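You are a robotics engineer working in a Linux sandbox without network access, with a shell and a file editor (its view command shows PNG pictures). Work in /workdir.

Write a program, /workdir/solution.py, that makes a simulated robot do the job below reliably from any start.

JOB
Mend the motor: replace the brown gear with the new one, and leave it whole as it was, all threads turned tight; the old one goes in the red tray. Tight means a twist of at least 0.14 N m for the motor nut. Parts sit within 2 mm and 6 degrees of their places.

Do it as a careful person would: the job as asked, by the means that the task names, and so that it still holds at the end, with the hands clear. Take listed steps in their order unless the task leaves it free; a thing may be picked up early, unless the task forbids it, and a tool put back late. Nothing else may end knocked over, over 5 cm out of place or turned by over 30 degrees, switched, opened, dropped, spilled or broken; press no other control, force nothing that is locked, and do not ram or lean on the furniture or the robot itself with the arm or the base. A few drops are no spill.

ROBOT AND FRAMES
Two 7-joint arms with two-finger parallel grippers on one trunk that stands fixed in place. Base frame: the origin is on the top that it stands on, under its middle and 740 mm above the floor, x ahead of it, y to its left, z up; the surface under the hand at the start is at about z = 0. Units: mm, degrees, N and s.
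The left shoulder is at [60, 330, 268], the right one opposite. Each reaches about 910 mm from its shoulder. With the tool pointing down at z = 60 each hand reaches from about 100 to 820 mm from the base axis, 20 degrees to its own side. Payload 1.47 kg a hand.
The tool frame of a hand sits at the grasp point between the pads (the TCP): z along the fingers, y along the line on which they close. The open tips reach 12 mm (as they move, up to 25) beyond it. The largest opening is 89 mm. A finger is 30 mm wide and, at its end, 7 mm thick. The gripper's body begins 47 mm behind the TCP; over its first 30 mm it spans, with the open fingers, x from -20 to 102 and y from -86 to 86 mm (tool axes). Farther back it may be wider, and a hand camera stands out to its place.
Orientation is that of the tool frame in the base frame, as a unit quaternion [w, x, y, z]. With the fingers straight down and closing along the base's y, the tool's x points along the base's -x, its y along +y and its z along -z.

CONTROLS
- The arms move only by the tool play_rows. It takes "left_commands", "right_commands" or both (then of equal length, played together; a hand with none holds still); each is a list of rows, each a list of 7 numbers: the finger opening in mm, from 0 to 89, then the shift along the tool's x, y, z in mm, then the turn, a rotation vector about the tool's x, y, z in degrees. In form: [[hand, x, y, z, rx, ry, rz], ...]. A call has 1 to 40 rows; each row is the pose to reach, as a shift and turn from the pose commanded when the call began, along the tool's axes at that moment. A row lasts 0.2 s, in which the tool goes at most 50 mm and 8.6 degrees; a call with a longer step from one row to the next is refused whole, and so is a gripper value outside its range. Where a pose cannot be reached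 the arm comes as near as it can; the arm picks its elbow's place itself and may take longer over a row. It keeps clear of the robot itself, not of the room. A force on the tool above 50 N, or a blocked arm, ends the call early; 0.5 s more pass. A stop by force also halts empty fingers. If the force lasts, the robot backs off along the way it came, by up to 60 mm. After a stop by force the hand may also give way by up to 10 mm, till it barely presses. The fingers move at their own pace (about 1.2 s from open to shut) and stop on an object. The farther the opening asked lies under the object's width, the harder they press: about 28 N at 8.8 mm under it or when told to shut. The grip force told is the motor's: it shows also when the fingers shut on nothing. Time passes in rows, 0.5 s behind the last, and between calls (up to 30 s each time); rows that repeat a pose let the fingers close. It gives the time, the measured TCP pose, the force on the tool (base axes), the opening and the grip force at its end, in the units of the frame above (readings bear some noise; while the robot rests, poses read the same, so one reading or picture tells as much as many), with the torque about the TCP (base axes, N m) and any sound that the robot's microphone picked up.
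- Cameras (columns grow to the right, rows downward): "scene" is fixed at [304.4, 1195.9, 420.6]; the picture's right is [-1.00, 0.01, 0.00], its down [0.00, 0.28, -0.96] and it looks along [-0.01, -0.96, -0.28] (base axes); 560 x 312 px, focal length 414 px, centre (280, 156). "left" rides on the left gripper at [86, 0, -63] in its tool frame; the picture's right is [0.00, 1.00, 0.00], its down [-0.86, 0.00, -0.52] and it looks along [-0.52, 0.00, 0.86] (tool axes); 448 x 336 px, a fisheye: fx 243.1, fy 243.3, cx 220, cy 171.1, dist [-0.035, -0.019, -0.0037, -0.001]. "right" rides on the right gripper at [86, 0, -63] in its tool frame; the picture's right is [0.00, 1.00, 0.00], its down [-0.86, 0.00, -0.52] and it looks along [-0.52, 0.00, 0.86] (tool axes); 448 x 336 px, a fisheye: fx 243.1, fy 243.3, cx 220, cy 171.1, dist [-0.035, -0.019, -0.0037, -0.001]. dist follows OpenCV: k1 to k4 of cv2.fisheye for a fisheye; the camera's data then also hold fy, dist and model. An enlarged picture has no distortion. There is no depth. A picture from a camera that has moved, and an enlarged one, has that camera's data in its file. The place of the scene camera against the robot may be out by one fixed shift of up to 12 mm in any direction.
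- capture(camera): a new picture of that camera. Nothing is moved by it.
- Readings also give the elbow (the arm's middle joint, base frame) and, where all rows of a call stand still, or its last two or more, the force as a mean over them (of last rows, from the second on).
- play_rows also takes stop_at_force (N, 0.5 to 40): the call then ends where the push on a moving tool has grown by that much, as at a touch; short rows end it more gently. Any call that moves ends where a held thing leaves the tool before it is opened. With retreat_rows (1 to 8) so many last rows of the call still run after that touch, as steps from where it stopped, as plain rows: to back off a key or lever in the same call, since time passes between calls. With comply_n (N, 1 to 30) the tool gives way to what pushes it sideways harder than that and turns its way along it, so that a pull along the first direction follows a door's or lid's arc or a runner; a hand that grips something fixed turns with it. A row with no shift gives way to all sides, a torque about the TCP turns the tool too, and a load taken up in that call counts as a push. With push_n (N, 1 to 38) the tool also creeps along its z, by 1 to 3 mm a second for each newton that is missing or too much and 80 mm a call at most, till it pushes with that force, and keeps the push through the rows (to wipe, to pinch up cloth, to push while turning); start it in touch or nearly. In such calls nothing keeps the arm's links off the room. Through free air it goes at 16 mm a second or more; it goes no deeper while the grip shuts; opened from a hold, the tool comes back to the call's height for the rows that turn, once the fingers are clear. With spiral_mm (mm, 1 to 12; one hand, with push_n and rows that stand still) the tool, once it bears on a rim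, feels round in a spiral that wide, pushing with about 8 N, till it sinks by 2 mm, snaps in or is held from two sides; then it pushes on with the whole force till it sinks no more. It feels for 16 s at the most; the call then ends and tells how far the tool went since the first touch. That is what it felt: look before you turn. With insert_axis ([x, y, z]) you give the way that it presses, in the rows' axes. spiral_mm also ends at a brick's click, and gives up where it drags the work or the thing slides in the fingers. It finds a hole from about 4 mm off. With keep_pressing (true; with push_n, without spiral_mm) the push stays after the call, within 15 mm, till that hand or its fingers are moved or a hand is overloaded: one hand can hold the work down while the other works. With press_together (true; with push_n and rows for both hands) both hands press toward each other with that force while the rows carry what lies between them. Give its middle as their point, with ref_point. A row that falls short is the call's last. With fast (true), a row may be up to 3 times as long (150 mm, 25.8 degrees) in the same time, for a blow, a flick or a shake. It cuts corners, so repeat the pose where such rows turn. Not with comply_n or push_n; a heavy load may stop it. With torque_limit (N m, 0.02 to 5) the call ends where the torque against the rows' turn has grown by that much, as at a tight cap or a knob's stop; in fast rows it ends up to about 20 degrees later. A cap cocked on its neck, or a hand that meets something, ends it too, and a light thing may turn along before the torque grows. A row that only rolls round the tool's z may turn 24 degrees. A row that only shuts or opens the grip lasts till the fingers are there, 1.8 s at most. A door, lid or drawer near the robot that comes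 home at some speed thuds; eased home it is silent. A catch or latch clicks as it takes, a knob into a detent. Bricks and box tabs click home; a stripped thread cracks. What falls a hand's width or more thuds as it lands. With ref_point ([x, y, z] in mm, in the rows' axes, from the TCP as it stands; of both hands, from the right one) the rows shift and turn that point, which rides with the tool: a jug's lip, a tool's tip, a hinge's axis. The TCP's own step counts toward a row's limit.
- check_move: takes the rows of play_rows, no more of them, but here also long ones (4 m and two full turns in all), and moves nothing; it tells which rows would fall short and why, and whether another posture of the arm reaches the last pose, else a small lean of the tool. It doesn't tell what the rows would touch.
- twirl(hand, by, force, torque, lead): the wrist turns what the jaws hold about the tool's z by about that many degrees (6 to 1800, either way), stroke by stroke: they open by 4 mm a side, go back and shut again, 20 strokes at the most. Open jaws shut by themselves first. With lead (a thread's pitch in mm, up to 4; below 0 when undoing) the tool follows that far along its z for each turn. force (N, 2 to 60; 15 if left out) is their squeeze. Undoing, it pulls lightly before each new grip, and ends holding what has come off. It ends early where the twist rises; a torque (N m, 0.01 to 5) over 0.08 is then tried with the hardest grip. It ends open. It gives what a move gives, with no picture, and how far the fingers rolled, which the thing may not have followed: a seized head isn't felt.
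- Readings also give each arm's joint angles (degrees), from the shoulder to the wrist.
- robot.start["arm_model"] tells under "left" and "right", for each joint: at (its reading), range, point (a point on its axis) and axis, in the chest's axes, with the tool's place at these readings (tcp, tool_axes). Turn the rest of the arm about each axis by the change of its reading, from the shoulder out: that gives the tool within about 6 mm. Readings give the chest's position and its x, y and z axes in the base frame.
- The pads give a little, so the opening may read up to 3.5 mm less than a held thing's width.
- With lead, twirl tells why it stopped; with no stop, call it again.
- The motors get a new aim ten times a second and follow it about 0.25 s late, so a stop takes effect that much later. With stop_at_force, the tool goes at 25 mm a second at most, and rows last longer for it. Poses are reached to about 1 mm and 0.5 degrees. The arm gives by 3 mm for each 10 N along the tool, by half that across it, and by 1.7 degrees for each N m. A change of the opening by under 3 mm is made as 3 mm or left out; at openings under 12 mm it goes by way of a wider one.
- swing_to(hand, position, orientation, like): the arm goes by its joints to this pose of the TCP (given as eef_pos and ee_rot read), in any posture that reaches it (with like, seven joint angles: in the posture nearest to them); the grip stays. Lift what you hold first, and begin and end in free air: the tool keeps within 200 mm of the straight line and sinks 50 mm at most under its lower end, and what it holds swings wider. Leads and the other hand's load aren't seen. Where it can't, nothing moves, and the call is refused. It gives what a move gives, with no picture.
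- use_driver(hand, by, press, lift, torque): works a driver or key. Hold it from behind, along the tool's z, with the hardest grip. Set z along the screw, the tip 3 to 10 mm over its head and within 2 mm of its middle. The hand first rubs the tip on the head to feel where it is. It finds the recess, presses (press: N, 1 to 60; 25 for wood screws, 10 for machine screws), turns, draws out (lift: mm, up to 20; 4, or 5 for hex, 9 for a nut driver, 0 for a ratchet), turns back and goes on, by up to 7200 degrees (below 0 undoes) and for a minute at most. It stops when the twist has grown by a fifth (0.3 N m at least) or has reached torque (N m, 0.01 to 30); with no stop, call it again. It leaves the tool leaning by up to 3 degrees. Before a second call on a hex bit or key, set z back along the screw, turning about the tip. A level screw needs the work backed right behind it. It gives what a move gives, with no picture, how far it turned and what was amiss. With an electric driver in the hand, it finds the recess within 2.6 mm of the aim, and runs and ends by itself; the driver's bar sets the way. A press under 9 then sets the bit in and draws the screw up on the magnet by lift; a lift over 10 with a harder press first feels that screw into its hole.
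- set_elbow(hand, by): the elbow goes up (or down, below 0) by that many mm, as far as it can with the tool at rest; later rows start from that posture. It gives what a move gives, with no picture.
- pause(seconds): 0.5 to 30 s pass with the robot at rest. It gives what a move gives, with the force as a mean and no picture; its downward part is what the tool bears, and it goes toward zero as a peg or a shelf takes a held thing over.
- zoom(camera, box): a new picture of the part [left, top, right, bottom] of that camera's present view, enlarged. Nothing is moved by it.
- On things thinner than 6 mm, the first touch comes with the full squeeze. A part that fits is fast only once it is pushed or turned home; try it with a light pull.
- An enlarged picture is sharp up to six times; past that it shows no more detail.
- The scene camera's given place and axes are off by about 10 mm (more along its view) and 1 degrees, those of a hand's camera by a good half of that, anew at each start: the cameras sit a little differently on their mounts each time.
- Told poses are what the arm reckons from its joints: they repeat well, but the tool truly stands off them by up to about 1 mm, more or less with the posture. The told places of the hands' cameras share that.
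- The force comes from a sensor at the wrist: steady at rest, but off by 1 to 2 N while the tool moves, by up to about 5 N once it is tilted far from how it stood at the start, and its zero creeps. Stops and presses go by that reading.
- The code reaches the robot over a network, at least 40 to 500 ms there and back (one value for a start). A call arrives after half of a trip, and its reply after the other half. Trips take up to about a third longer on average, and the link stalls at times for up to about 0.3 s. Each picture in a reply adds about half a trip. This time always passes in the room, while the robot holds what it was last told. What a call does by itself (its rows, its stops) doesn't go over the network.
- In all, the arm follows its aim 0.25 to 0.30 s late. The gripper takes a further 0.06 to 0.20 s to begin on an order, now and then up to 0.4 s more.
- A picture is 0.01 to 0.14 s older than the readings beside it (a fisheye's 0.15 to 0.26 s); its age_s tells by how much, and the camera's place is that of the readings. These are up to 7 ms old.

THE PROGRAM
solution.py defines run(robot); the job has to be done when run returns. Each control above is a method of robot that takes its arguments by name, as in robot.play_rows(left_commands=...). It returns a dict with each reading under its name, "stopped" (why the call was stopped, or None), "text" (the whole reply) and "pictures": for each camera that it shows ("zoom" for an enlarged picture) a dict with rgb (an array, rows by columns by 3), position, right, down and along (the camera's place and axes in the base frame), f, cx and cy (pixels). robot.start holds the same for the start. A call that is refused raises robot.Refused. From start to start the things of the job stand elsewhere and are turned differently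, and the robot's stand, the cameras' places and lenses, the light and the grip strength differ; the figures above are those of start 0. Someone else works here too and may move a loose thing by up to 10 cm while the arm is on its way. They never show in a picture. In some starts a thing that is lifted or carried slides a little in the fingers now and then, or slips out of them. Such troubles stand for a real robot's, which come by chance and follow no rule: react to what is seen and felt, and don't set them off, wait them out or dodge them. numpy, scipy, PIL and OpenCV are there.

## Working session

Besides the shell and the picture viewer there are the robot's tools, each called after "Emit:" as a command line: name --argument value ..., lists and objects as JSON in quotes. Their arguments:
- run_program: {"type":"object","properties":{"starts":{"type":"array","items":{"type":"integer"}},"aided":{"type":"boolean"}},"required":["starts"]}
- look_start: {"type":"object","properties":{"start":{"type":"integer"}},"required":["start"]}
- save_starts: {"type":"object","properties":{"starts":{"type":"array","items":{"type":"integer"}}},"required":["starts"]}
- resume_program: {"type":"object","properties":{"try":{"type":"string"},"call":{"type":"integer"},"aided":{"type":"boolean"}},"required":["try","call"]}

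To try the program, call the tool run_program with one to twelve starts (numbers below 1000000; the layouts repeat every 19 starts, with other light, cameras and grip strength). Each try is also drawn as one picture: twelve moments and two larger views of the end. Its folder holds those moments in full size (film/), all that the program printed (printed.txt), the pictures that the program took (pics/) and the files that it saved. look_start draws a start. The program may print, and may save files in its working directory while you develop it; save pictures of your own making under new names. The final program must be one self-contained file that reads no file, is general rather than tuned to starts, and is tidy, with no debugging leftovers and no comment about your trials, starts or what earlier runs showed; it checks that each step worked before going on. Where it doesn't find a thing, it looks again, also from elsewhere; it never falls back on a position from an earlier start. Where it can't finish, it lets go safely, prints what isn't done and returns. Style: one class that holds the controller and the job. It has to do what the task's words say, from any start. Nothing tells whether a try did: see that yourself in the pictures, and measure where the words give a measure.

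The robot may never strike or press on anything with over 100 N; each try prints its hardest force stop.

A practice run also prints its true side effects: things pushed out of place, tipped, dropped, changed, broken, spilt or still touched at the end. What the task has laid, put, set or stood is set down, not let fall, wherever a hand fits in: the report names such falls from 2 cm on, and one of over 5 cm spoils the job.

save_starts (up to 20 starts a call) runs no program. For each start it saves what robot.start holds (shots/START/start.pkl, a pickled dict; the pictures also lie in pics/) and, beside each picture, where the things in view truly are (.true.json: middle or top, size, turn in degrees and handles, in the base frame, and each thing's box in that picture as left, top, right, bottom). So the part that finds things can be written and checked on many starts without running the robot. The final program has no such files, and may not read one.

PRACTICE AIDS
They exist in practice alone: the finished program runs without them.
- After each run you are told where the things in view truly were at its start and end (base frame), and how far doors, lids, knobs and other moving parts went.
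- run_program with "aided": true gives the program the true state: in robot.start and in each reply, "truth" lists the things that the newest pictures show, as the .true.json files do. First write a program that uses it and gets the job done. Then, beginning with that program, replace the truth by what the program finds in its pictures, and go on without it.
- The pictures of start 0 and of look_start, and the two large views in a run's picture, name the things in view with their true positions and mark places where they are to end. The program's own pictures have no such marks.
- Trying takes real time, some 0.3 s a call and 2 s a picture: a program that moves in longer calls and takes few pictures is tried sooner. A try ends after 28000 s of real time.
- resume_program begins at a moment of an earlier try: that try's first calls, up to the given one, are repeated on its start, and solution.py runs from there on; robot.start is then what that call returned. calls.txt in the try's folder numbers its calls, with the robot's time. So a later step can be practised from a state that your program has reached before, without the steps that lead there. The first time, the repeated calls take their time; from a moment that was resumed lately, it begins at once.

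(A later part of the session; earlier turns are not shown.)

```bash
            self.travel(self.motor - back * heading(yaw + 180), z + higher, yaw)
            guess = np.r_[self.motor, part['seat'], self.built_yaw.get(name, yaw), 0, 0]
            pose = self.locate(name, guess, reach, loose)
            if pose is not None:
                return pose
        return None

    def find_in_motor(self, name, yaw=None):
        pose = self.view_motor(name, yaw)
        if pose is None:
            raise RuntimeError(f'the {name} was not found in the motor')
        self.motor = pose[:2]
        self.built_yaw.setdefault(name, pose[3])
        return pose

    def view_loose(self, name, guess, yaw, reach=9.0):
        part = PARTS[name]
        self.travel(guess[:2] - PIN_CIRCLE * heading(yaw + 180), max(guess[2] + part['height'] + 60, 125), yaw,
                    grip=part['width'] + 14)
        return self.locate(name, guess, reach, loose=True)

    def find_loose(self, name, yaw):
        """The pose of a part that lies on the bench: where it was last, else wherever it is now."""
        part, last = PARTS[name], self.lying[name]
        pose = self.view_loose(name, last, yaw)
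        if pose is not None:
            return pose
        for lookout in [(*last[:2], 300, self.home, 20)] + LOOKOUTS:
            self.swing(*lookout)
            self.move({})
            z = BOARD_Z + part['height']
            for xy in self.blobs(self.wide(), part['tone'], z, min(part['radius'], 11), self.aim, 350)[:6]:
                pose = self.locate(name, np.r_[xy, BOARD_Z, last[3], 0, 0], 10, loose=True)
                if pose is not None and np.linalg.norm(pose[:2] - self.motor) > 70:
                    pose = self.view_loose(name, np.r_[pose[:4], 0, 0], yaw)
                    if pose is not None:
                        return pose
                    break
        raise RuntimeError(f'the {name} was not found')

    def check_hand(self):
        """Measure how the held part sits in the fingers. Tells whether it sits level and near their middle."""
        pose = self.locate(self.held, np.r_[self.tcp + self.hang, self.yaw + self.twist, 0, 0], 8, loose=True)
        if pose is None:
            return False
        self.offset, self.twist = self.facing(self.yaw).inv().apply(pose[:3] - self.tcp), pose[3] - self.yaw
        self.note('offset', self.offset)
        return np.hypot(*pose[4:]) < 3.5 and abs(self.offset[0]) < 6

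    # ------------------------------------------------------------------ handling

    def dropped(self):
        """Tells whether the part has left the fingers, and notes where."""
        if not self.held or self.now['left_gripper_width'] > PARTS[self.held]['width'] - 5 and not self.now['stopped']:
            return False
        self.move({}, {}, {})
        if self.now['left_gripper_width'] > PARTS[self.held]['width'] - 5:
            return False
        self.lying[self.held] = np.r_[self.tcp[:2], BOARD_Z, self.yaw + self.twist, 0, 0]
        self.held = None
        return True

    def grasp(self, name, pose, yaw):
        part = PARTS[name]
        z = pose[2] + part['bite'] + self.reach_of_tips(part['width'])
        self.move(dict(xy=pose, yaw=yaw, grip=part['width'] + 12), {}, dict(z=z + min(part['height'], 20) + 4, step=20))
        self.move(dict(z=z, step=5), stop_at_force=5)
        if self.aim[2] > z + 2.5:
            self.move(dict(z=self.aim[2] + 30))
            return False
        self.move(dict(grip=0))
        if abs(self.now['left_gripper_width'] - part['width']) > 2:
            self.move(dict(grip=part['width'] + 12), dict(z=self.aim[2] + 30))
            return False
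        self.held, self.offset, self.twist = name, np.array([0, 0, self.tcp[2] - pose[2]]), pose[3] - yaw
        return True

    def release(self, rise=45):
        name, self.held = self.held, None
        self.move(dict(grip=PARTS[name]['width'] + 9), dict(z=self.aim[2] + 12, step=6), dict(z=self.aim[2] + rise, step=25))

    def draw_off(self):
        """Lift the held part clear of the axle."""
        clear = AXLE_TOP + 4 - self.hang[2]
        if self.held == 'bearing':
            self.wring(clear)
        else:
            self.move(dict(z=min(self.aim[2] + 55, clear), step=5), stop_at_force=14)
            if self.held and not self.dropped() and self.now['stopped']:
                self.move(dict(z=self.aim[2] - 1))
                self.release()
        return self.held is not None and not self.dropped()

    def wring(self, z):
        """Work a tight part along the axle by turning it to and fro, which takes little axial force."""
        start, yaw = self.aim[2], self.yaw
        count = 2 * int(np.ceil(abs(z - start) / 9))
        for i in range(0, count, 2):
            there, back = (start + (z - start) * (i + k) / count for k in (1, 2))
            self.move(dict(z=there, yaw=yaw - 130), dict(z=back, yaw=yaw))
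            if self.dropped() or self.force[2] > 25:
                return

    def set_down(self, xy, z, yaw):
        """Stand the held part at that place. Tells whether it got there."""
        name = self.held
        self.travel(xy, z + 14 - self.hang[2], yaw)
        if self.dropped() or not self.held:
            return False
        self.move(dict(z=self.aim[2] - 32, step=2.5), stop_at_force=3)
        self.lying[name] = np.r_[(self.tcp + self.hang)[:2], z, self.yaw + self.twist, 0, 0]
        self.release()
        return True

    def lower_into(self, place):
        """Lower the held part over its axle or pin, feeling for the bore and the mesh. Tells whether it got down."""
        part, hang, yaw = PARTS[self.held], self.hang, self.yaw
        low = place[2] - hang[2]
        floor = max(low, place[2] + part['bite'] + self.reach_of_tips(part['width']) - 1)
        twists = iter((1, -1, 2, -2, 3) * 2)
        self.move(dict(xy=place[:2] - hang[:2], step=20), {})
        for _ in range(8):
            if self.aim[2] > floor + 1.5:
                self.move(dict(z=low - 1.2, step=5), stop_at_force=10)
            self.note('lowered', self.tcp[2] + hang[2] - place[2])
            if self.dropped():
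                return False
            if self.tcp[2] < floor + 1.5:
                return True
            if abs(self.tcp[2] + hang[2] - part.get('mesh', 0)) < 2.5:
                self.move(dict(z=self.aim[2] + 2), dict(yaw=yaw + next(twists) * (3.5 if self.held == 'gear' else 1.5)))
            else:
                self.move({}, {}, push_n=8, spiral_mm=3)
        return False

    # ------------------------------------------------------------------ the job

    def undo_nut(self):
        part = PARTS['nut']
        pose = self.find_in_motor('nut', self.yaw)
        self.find_in_motor('shell', self.yaw)
        start = self.handy(pose[3] - 90, 60, self.motor, -100)
        if not self.grasp('nut', np.r_[self.motor, pose[2:]], start):
            raise RuntimeError('the nut could not be gripped')
        xy, z, regrip = self.motor, self.aim[2], []
        for _ in range(24):
            z += PITCH / 2
            self.move(*regrip, dict(z=z, yaw=start + 180), dict(z=z + 2.5), {})
            if self.force[2] > -3:
                self.move(dict(z=z + 14, step=4), stop_at_force=7)
                if not self.now['stopped']:
                    return
            xy = xy + 0.05 * self.force[:2]
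            regrip = [dict(z=z), dict(grip=part['width'] + 9), dict(xy=xy), dict(yaw=start), dict(grip=0)]
        raise RuntimeError('the nut did not come off')

    def take_off(self, name):
        for _ in range(4):
            if not self.held:
                if not self.grasp(name, self.find_in_motor(name), self.home) or not self.draw_off():
                    continue
            self.set_down(self.spots[name], BOARD_Z, self.home)
            return
        raise RuntimeError(f'the {name} did not come off')

    def pins(self, gears):
        return [gears[:2] + PIN_CIRCLE * heading(gears[3] + a) for a in THIRDS]

    def take_out_brown_gear(self):
        gears = self.find_in_motor('gears')
        picture = self.close_up(gears[:3] + [0, 0, 12], 52)
        image = self.tone(picture, 'brown')
        brown = [np.nanmedian(self.sample(picture, image, circle(13.5, gears[2] + 12, at=pin)[None, :, :3])) for pin in self.pins(gears)]
        self.note('brown', brown)
        if max(brown) - np.median(brown) < 0.08:
            raise RuntimeError('no brown gear was found')
        self.built_yaw['gears'] = gears[3] + THIRDS[int(np.argmax(brown))]
        yaw = self.handy(self.built_yaw['gears'], 180, self.motor)
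        for _ in range(4):
            gears = self.find_in_motor('gears', yaw)
            if self.grasp('gear', np.r_[self.pins(gears)[0], gears[2:]], yaw) and self.draw_off():
                break
        else:
            raise RuntimeError('the brown gear did not come off')
        new_gear = self.lying['gear']
        self.travel(self.tray[:2], 200)
        tray = self.spot_tray(self.wide(), self.tray, 200)
        self.note('tray', self.tray, tray)
        self.set_down(self.tray[:2] if tray is None else tray[:2], BOARD_Z + 4, yaw)
        self.lying['gear'] = new_gear
        return yaw

    def bring(self, name, yaw, tool_yaw=None):
        """Fetch a part and hold it over the motor. Gives the pose of its place, or None if it has to be fetched again."""
        part = PARTS[name]
        pose = self.find_loose(name, yaw)
        self.lying[name] = np.r_[pose[:4], 0, 0]
        grip_yaw = nearest(pose[3] - 90, 60, yaw) if name == 'nut' else yaw
        if not self.grasp(name, pose, grip_yaw):
            return None
        under = self.find_in_motor(part['on'], yaw if tool_yaw is None else tool_yaw)
        if self.dropped() or not self.held:
            return None
        if not self.check_hand():
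            self.set_down(self.lying[name], self.lying[name][2], grip_yaw)
            return None
        if part['period'] and name != 'nut':
            self.move(dict(yaw=nearest((under[3] if name == 'retainer' else self.built_yaw[name]) - self.twist, part['period'], yaw)))
        return np.r_[self.pins(under)[0] if name == 'gear' else under[:2], part['seat']]

    def put_on(self, name, yaw):
        for _ in range(5):
            place = self.bring(name, yaw)
            if place is None:
                continue
            if name == 'bearing':
                if self.fit_bearing(place):
                    return
            elif self.lower_into(place):
                self.release()
                self.view_motor('gears' if name == 'gear' else name, yaw, loose=True)
                return
            if self.held:
                self.draw_off()
                self.set_down(self.lying[name], self.lying[name][2], yaw)
        raise RuntimeError(f'the {name} did not go back on')

    def fit_bearing(self, place):
        part, hang = PARTS['bearing'], self.hang
        self.move(dict(xy=place[:2] - hang[:2], step=20), {})
        self.move(dict(z=AXLE_TOP - 8 - hang[2], step=4), stop_at_force=6)
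        self.note('bearing touch', self.tcp[2] + hang[2])
        self.wring(place[2] - hang[2] - 1)
        self.release(50)
        pose = self.view_motor('bearing', loose=True)
        top = place[2] + part['height'] + self.reach_of_tips(16)
        self.move(dict(xy=place, grip=16), {}, dict(z=AXLE_TOP + 30, step=15))
        self.move(dict(z=top - 14, step=5), stop_at_force=32)
        self.note('bearing pressed', self.tcp[2] - top)
        self.move(dict(z=182, step=15))
        self.view_motor('bearing', loose=True)
        return True

    def do_up_nut(self):
        part = PARTS['nut']
        start = self.handy(self.home, 1, self.motor, 75)
        for _ in range(5):
            place = self.bring('nut', self.home, start)
            if place is not None:
                break
        hang = self.hang
        self.move(dict(xy=place[:2] - hang[:2], step=20), {})
        self.move(dict(z=AXLE_TOP - 8 - hang[2], step=3), stop_at_force=4)
        self.note('nut touch', self.tcp[2] + hang[2])
        xy, z, regrip = self.motor, self.aim[2] - 1, []
        for stroke in range(22):
            z -= PITCH / 2
            if not self.move(*regrip, dict(z=z, yaw=start - 180), torque_limit=0.12):
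                break
            xy = xy + 0.05 * self.force[:2]
            regrip = [dict(grip=part['width'] + 9), dict(xy=xy), dict(yaw=start), dict(grip=0)]
        self.note('nut seated', stroke, self.yaw, self.tcp[2] + hang[2])
        yaw = nearest(self.yaw, 60, start - 60)
        self.move(dict(grip=part['width'] + 9), dict(xy=xy), dict(yaw=yaw), dict(grip=0), {})
        self.move(dict(yaw=yaw - 60, turn=2), torque_limit=0.22)
        self.now = self.robot.pause(seconds=0.5)
        self.note('tight', yaw - self.yaw, self.now['left_moment'], self.now['left_gripper_width'])
        self.release()
        self.view_motor('nut', self.yaw, loose=True)

    def mend(self):
        self.clear_right_hand()
        for _ in range(3):
            self.survey()
            if self.calibrate():
                break
        else:
            raise RuntimeError('the motor could not be seen clearly')
        self.undo_nut()
        for name in ('nut', 'washer', 'shell', 'bearing', 'retainer'):
            self.take_off(name)
        yaw = self.take_out_brown_gear()
        self.put_on('gear', yaw)
        self.swing(*self.motor, 200, self.home)
        for name in ('retainer', 'bearing', 'shell', 'washer'):
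            self.put_on(name, self.home)
        self.do_up_nut()
        self.travel(self.motor + 120 * heading(self.home + 180), 300, self.home)

    def note(self, *what):
        pass


def run(robot):
    MotorRepair(robot).mend()
E
cat > dev/hook.py <<'E'


# ---- development hook
import traceback
np.set_printoptions(precision=2, suppress=True, linewidth=220)
class _Tap:
    def __init__(s, robot):
        s._r = robot; s.start = robot.start; s.Refused = robot.Refused; s.log = open('log.txt', 'w'); s.n = 0; s.t = 0; s.truth = {}
    def w(s, line):
        s.log.write(line + '\n'); s.log.flush()
    def __getattr__(s, name):
        f = getattr(s._r, name)
        def call(**kw):
            r = f(**kw); s.n += 1; s.t = r.get('t', s.t)
            opts = {k: v for k, v in kw.items() if 'commands' not in k and k not in ('hand', 'camera', 'box', 'like', 'orientation')}
            if name in ('capture', 'zoom'):
                t = r.get('truth'); t = (t if isinstance(t, list) else t.get('things', [])) if t else []
                news = []
                for o in t:
                    if 'centre' in o and 'plug' not in o['name'] and 'lead' not in o['name']:
                        v = (o['centre'], o.get('yaw'), o.get('tilt'))
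                        if v not in s.truth.setdefault(o['name'], [])[-(3 if o['name'] == 'gear' else 1):]: s.truth[o['name']].append(v); news.append(f"{o['name']} {v[0]} y{v[1]} t{v[2]}")
                s.w(f"#{s.n} {name} " + '; '.join(news))
            else:
                extra = [l for l in r['text'].split('\n') if not l.startswith(('right_', 'chest', 'left_', 't:', 'truth', 'left joints allow', 'right joints allow'))]
                q = Rotation.from_quat(np.roll(r['left_ee_rot'], -1)).as_matrix()
                s.w(f"#{s.n} t={s.t} {name[:4]} {opts or ''} p={r['left_eef_pos']} y={np.degrees(np.arctan2(-q[1,0], -q[0,0])):.1f} F={r['left_wrist_force']} Mz={r['left_moment'][2]} w={r['left_gripper_width']} j={np.round(r['left_joint angles']).astype(int).tolist()} " + ' | '.join(extra)[:260])
            return r
        return call
def _note(self, *what):
    self.robot.w('    ' + ' '.join(str(np.round(w, 2)) if not isinstance(w, (str, dict)) and w is not None else str(w) for w in what))
MotorRepair.note = _note
def run(robot):
    tap = _Tap(robot); job = MotorRepair(tap)
    try:
        job.mend()
    except Exception as e:
        tap.w(traceback.format_exc()); print('FAILED', repr(e), tap.n)
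E
cat > dev/t5.py <<'E'
import sys, glob, pickle, json, time; sys.path.insert(0, 'dev')
from main import *
from PIL import Image
np.set_printoptions(precision=1, suppress=True, linewidth=200)
tiles = []
for i in range(19):
    class R: start = pickle.load(open(f'shots/{i}/start.pkl', 'rb'))
    tr = {o['name']: np.array(o['centre'][:2]) for o in json.load(open(f"shots/{i}/pics/000_scene.true.json"))['things'] if 'centre' in o}
    j = MotorRepair(R); p = R.start['pictures']['left']; t = time.time()
    j.tray = j.spot_tray(p, j.aim, 500); b = j.blobs(p, 'red', 125, 12, j.aim, 420)
    rank = [k for k, q in enumerate(b) if np.linalg.norm(q - tr['motor shell']) < 20]
    if j.tray is None: print(i, 'no tray'); continue
    j.motor = tr['motor shell']; j.home = j.handy(bearing_of(j.tray[:2] - j.motor), 180, j.motor)
    g = j.blobs(p, 'blue', 32, 9, j.tray, 300); sp = j.plan_spots(p)
    uv = lambda q: np.array([(q - j.motor) @ heading(-135) + 174.7, (q - j.motor) @ heading(-45) - 31.8]).round().astype(int).tolist()
    print(i, 'tray', j.tray - [*tr['red tray'], 0], 'motor rank', rank, len(b), b[rank[0]] - j.motor if rank else '', 'gear', uv(g[0]), len(g), round(j.home), sp and [uv(v) for v in sp.values()], f'{time.time()-t:.1f}')
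    xy, bare = j.bare_board(p); im = np.nan_to_num(j.sample(p, p['rgb'].astype(np.float32), np.dstack([xy, np.full(xy.shape[:2], 12.)])))
    im[bare] = im[bare] * [1, 1, .5]; tiles.append(im[70:240].astype(np.uint8))
tiles += [tiles[0] * 0] * (20 - len(tiles))
Image.fromarray(np.vstack([np.hstack(tiles[i:i + 5]) for i in range(0, 20, 5)])).save('/tmp/m.png')
E
python3 dev/t5.py
```

```text
rest t=608.5 p=[227.0, 261.4, 154.1]  F=[0.3, 0.1, -0.1] M=[-0.12, -0.08, -0.02] w=19.2 g=27.6
rest t=610.9 p=[227.0, 261.4, 154.0]  F=[1.1, -0.4, -0.1] M=[0.11, -0.05, -0.05] w=19.2 g=28.2
rest t=613.5 p=[227.0, 261.4, 154.0]  F=[0.4, -0.2, -0.3] M=[0.11, -0.04, 0.17] w=19.2 g=28.2
rest t=616.3 p=[227.0, 261.4, 154.0]  F=[0.0, -1.1, 0.0] M=[0.21, -0.07, 0.2] w=19.2 g=28.2
rest t=618.7 p=[227.2, 261.4, 154.0]  F=[1.0, -0.4, 0.1] M=[-0.05, 0.08, 0.23] w=19.6 g=28.4
rest t=621.1 p=[227.3, 261.4, 154.0]  F=[0.5, 0.3, 0.1] M=[-0.11, 0.12, 0.34] w=20.3 g=27.7
rest t=624.0 p=[227.4, 261.4, 154.0]  F=[0.3, -0.4, 0.2] M=[-0.06, 0.08, 0.19] w=20.6 g=27.4
rest t=626.4 p=[227.5, 261.4, 153.9]  F=[0.0, -0.6, -0.1] M=[-0.02, 0.04, 0.07] w=21.3 g=27.7
rest t=628.9 p=[227.5, 261.4, 153.9]  F=[0.9, 0.0, 0.0] M=[-0.07, 0.1, 0.26] w=21.7 g=27.9
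rest t=631.6 p=[227.5, 261.3, 153.9]  F=[0.5, 0.2, 0.1] M=[-0.11, 0.14, 0.22] w=21.7 g=27.9
rest t=634.1 p=[227.5, 261.3, 153.9]  F=[0.3, -0.3, -0.4] M=[0.07, 0.0, 0.07] w=22.0 g=27.9
rest t=636.5 p=[227.5, 261.3, 153.9]  F=[0.4, 0.3, 0.1] M=[-0.09, 0.07, 0.17] w=22.0 g=27.7
0 tray [ 6.7  4.4 45. ] motor rank [0] 25 [10.2 15.9] gear [-364, 236] 6 -134 [[30, 24], [-53, -53], [-52, 21], [-76, 64], [-88, 10]] 0.2
1 tray [-3.8 -2.  45. ] motor rank [0] 29 [-1.3  3.5] gear [-353, 217] 8 -134 [[33, 31], [-47, -55], [-49, 17], [-50, 65], [-84, 50]] 0.1
2 tray [-2.2  3.4 45. ] motor rank [0] 32 [ 6.3 10.4] gear [-358, 217] 9 -133 [[32, 28], [-47, -53], [-50, 17], [-75, 61], [-85, 8]] 0.1
3 tray [ 2.7  9.4 45. ] motor rank [0] 32 [ 2.2 16.9] gear [-370, 224] 9 -133 [[213, -249], [129, -191], [132, -265], [101, -306], [95, -254]] 0.1
4 tray [ 2.8 -2.4 45. ] motor rank [0] 35 [ 6.8 15.1] gear [-291, 223] 7 -134 [[32, 28], [-51, -51], [-52, 17], [-53, 63], [-87, 51]] 0.1
5 tray [-5.1  9.4 45. ] motor rank [0] 19 [ 2.4 18.9] gear [-362, 204] 5 -132 [[28, 19], [-50, -60], [-53, 10], [-79, 52], [-89, 0]] 0.1
6 tray [-12.5  -5.5  43.9] motor rank [3] 22 [-6.2 12.7] gear [-278, 204] 10 -133 [[223, -200], [143, -263], [140, -195], [84, 51], [90, -307]] 0.1
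7 tray [-0.5 -5.9 45. ] motor rank [3] 25 [7.5 7.6] gear [-587, -86] 6 -134 [[32, 29], [-49, -52], [-50, 18], [-50, 64], [-84, 51]] 0.1
8 tray [-8.1 -5.9 45. ] motor rank [0] 24 [-3.1 13.6] gear [-341, 217] 6 -134 [[221, -249], [138, -191], [139, -261], [112, -305], [103, -254]] 0.1
9 tray [-5.5 -5.8 45. ] motor rank [0] 31 [-6.   3.2] gear [-324, 268] 8 -134 [[31, 27], [-49, -55], [-50, 13], [-51, 59], [-85, 47]] 0.1
10 tray [-2.7 -3.5 45. ] motor rank [0] 29 [1.8 6.5] gear [-292, 229] 6 -134 [[33, 31], [-47, -50], [-48, 18], [-49, 64], [-83, 51]] 0.1
11 tray [-0.1  6.7 45. ] motor rank [0] 31 [ 1.4 12.2] gear [-366, 218] 9 -133 [[30, 23], [-49, -57], [-51, 13], [-53, 59], [-87, 46]] 0.1
12 tray [-4.2 -3.6 45. ] motor rank [1] 33 [0.3 9.4] gear [-293, 217] 11 -134 [[217, -199], [136, -261], [135, -187], [93, 60], [83, -304]] 0.1Traceback (most recent call last):
  File "/workdir/dev/t5.py", line 16, in <module>
    print(i, 'tray', j.tray - [*tr['red tray'], 0], 'motor rank', rank, len(b), b[rank[0]] - j.motor if rank else '', 'gear', uv(g[0]), len(g), round(j.home), sp and [uv(v) for v in sp.values()], f'{time.time()-t:.1f}')
                                ~~^^^^^^^^^^^^
KeyError: 'red tray'
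```

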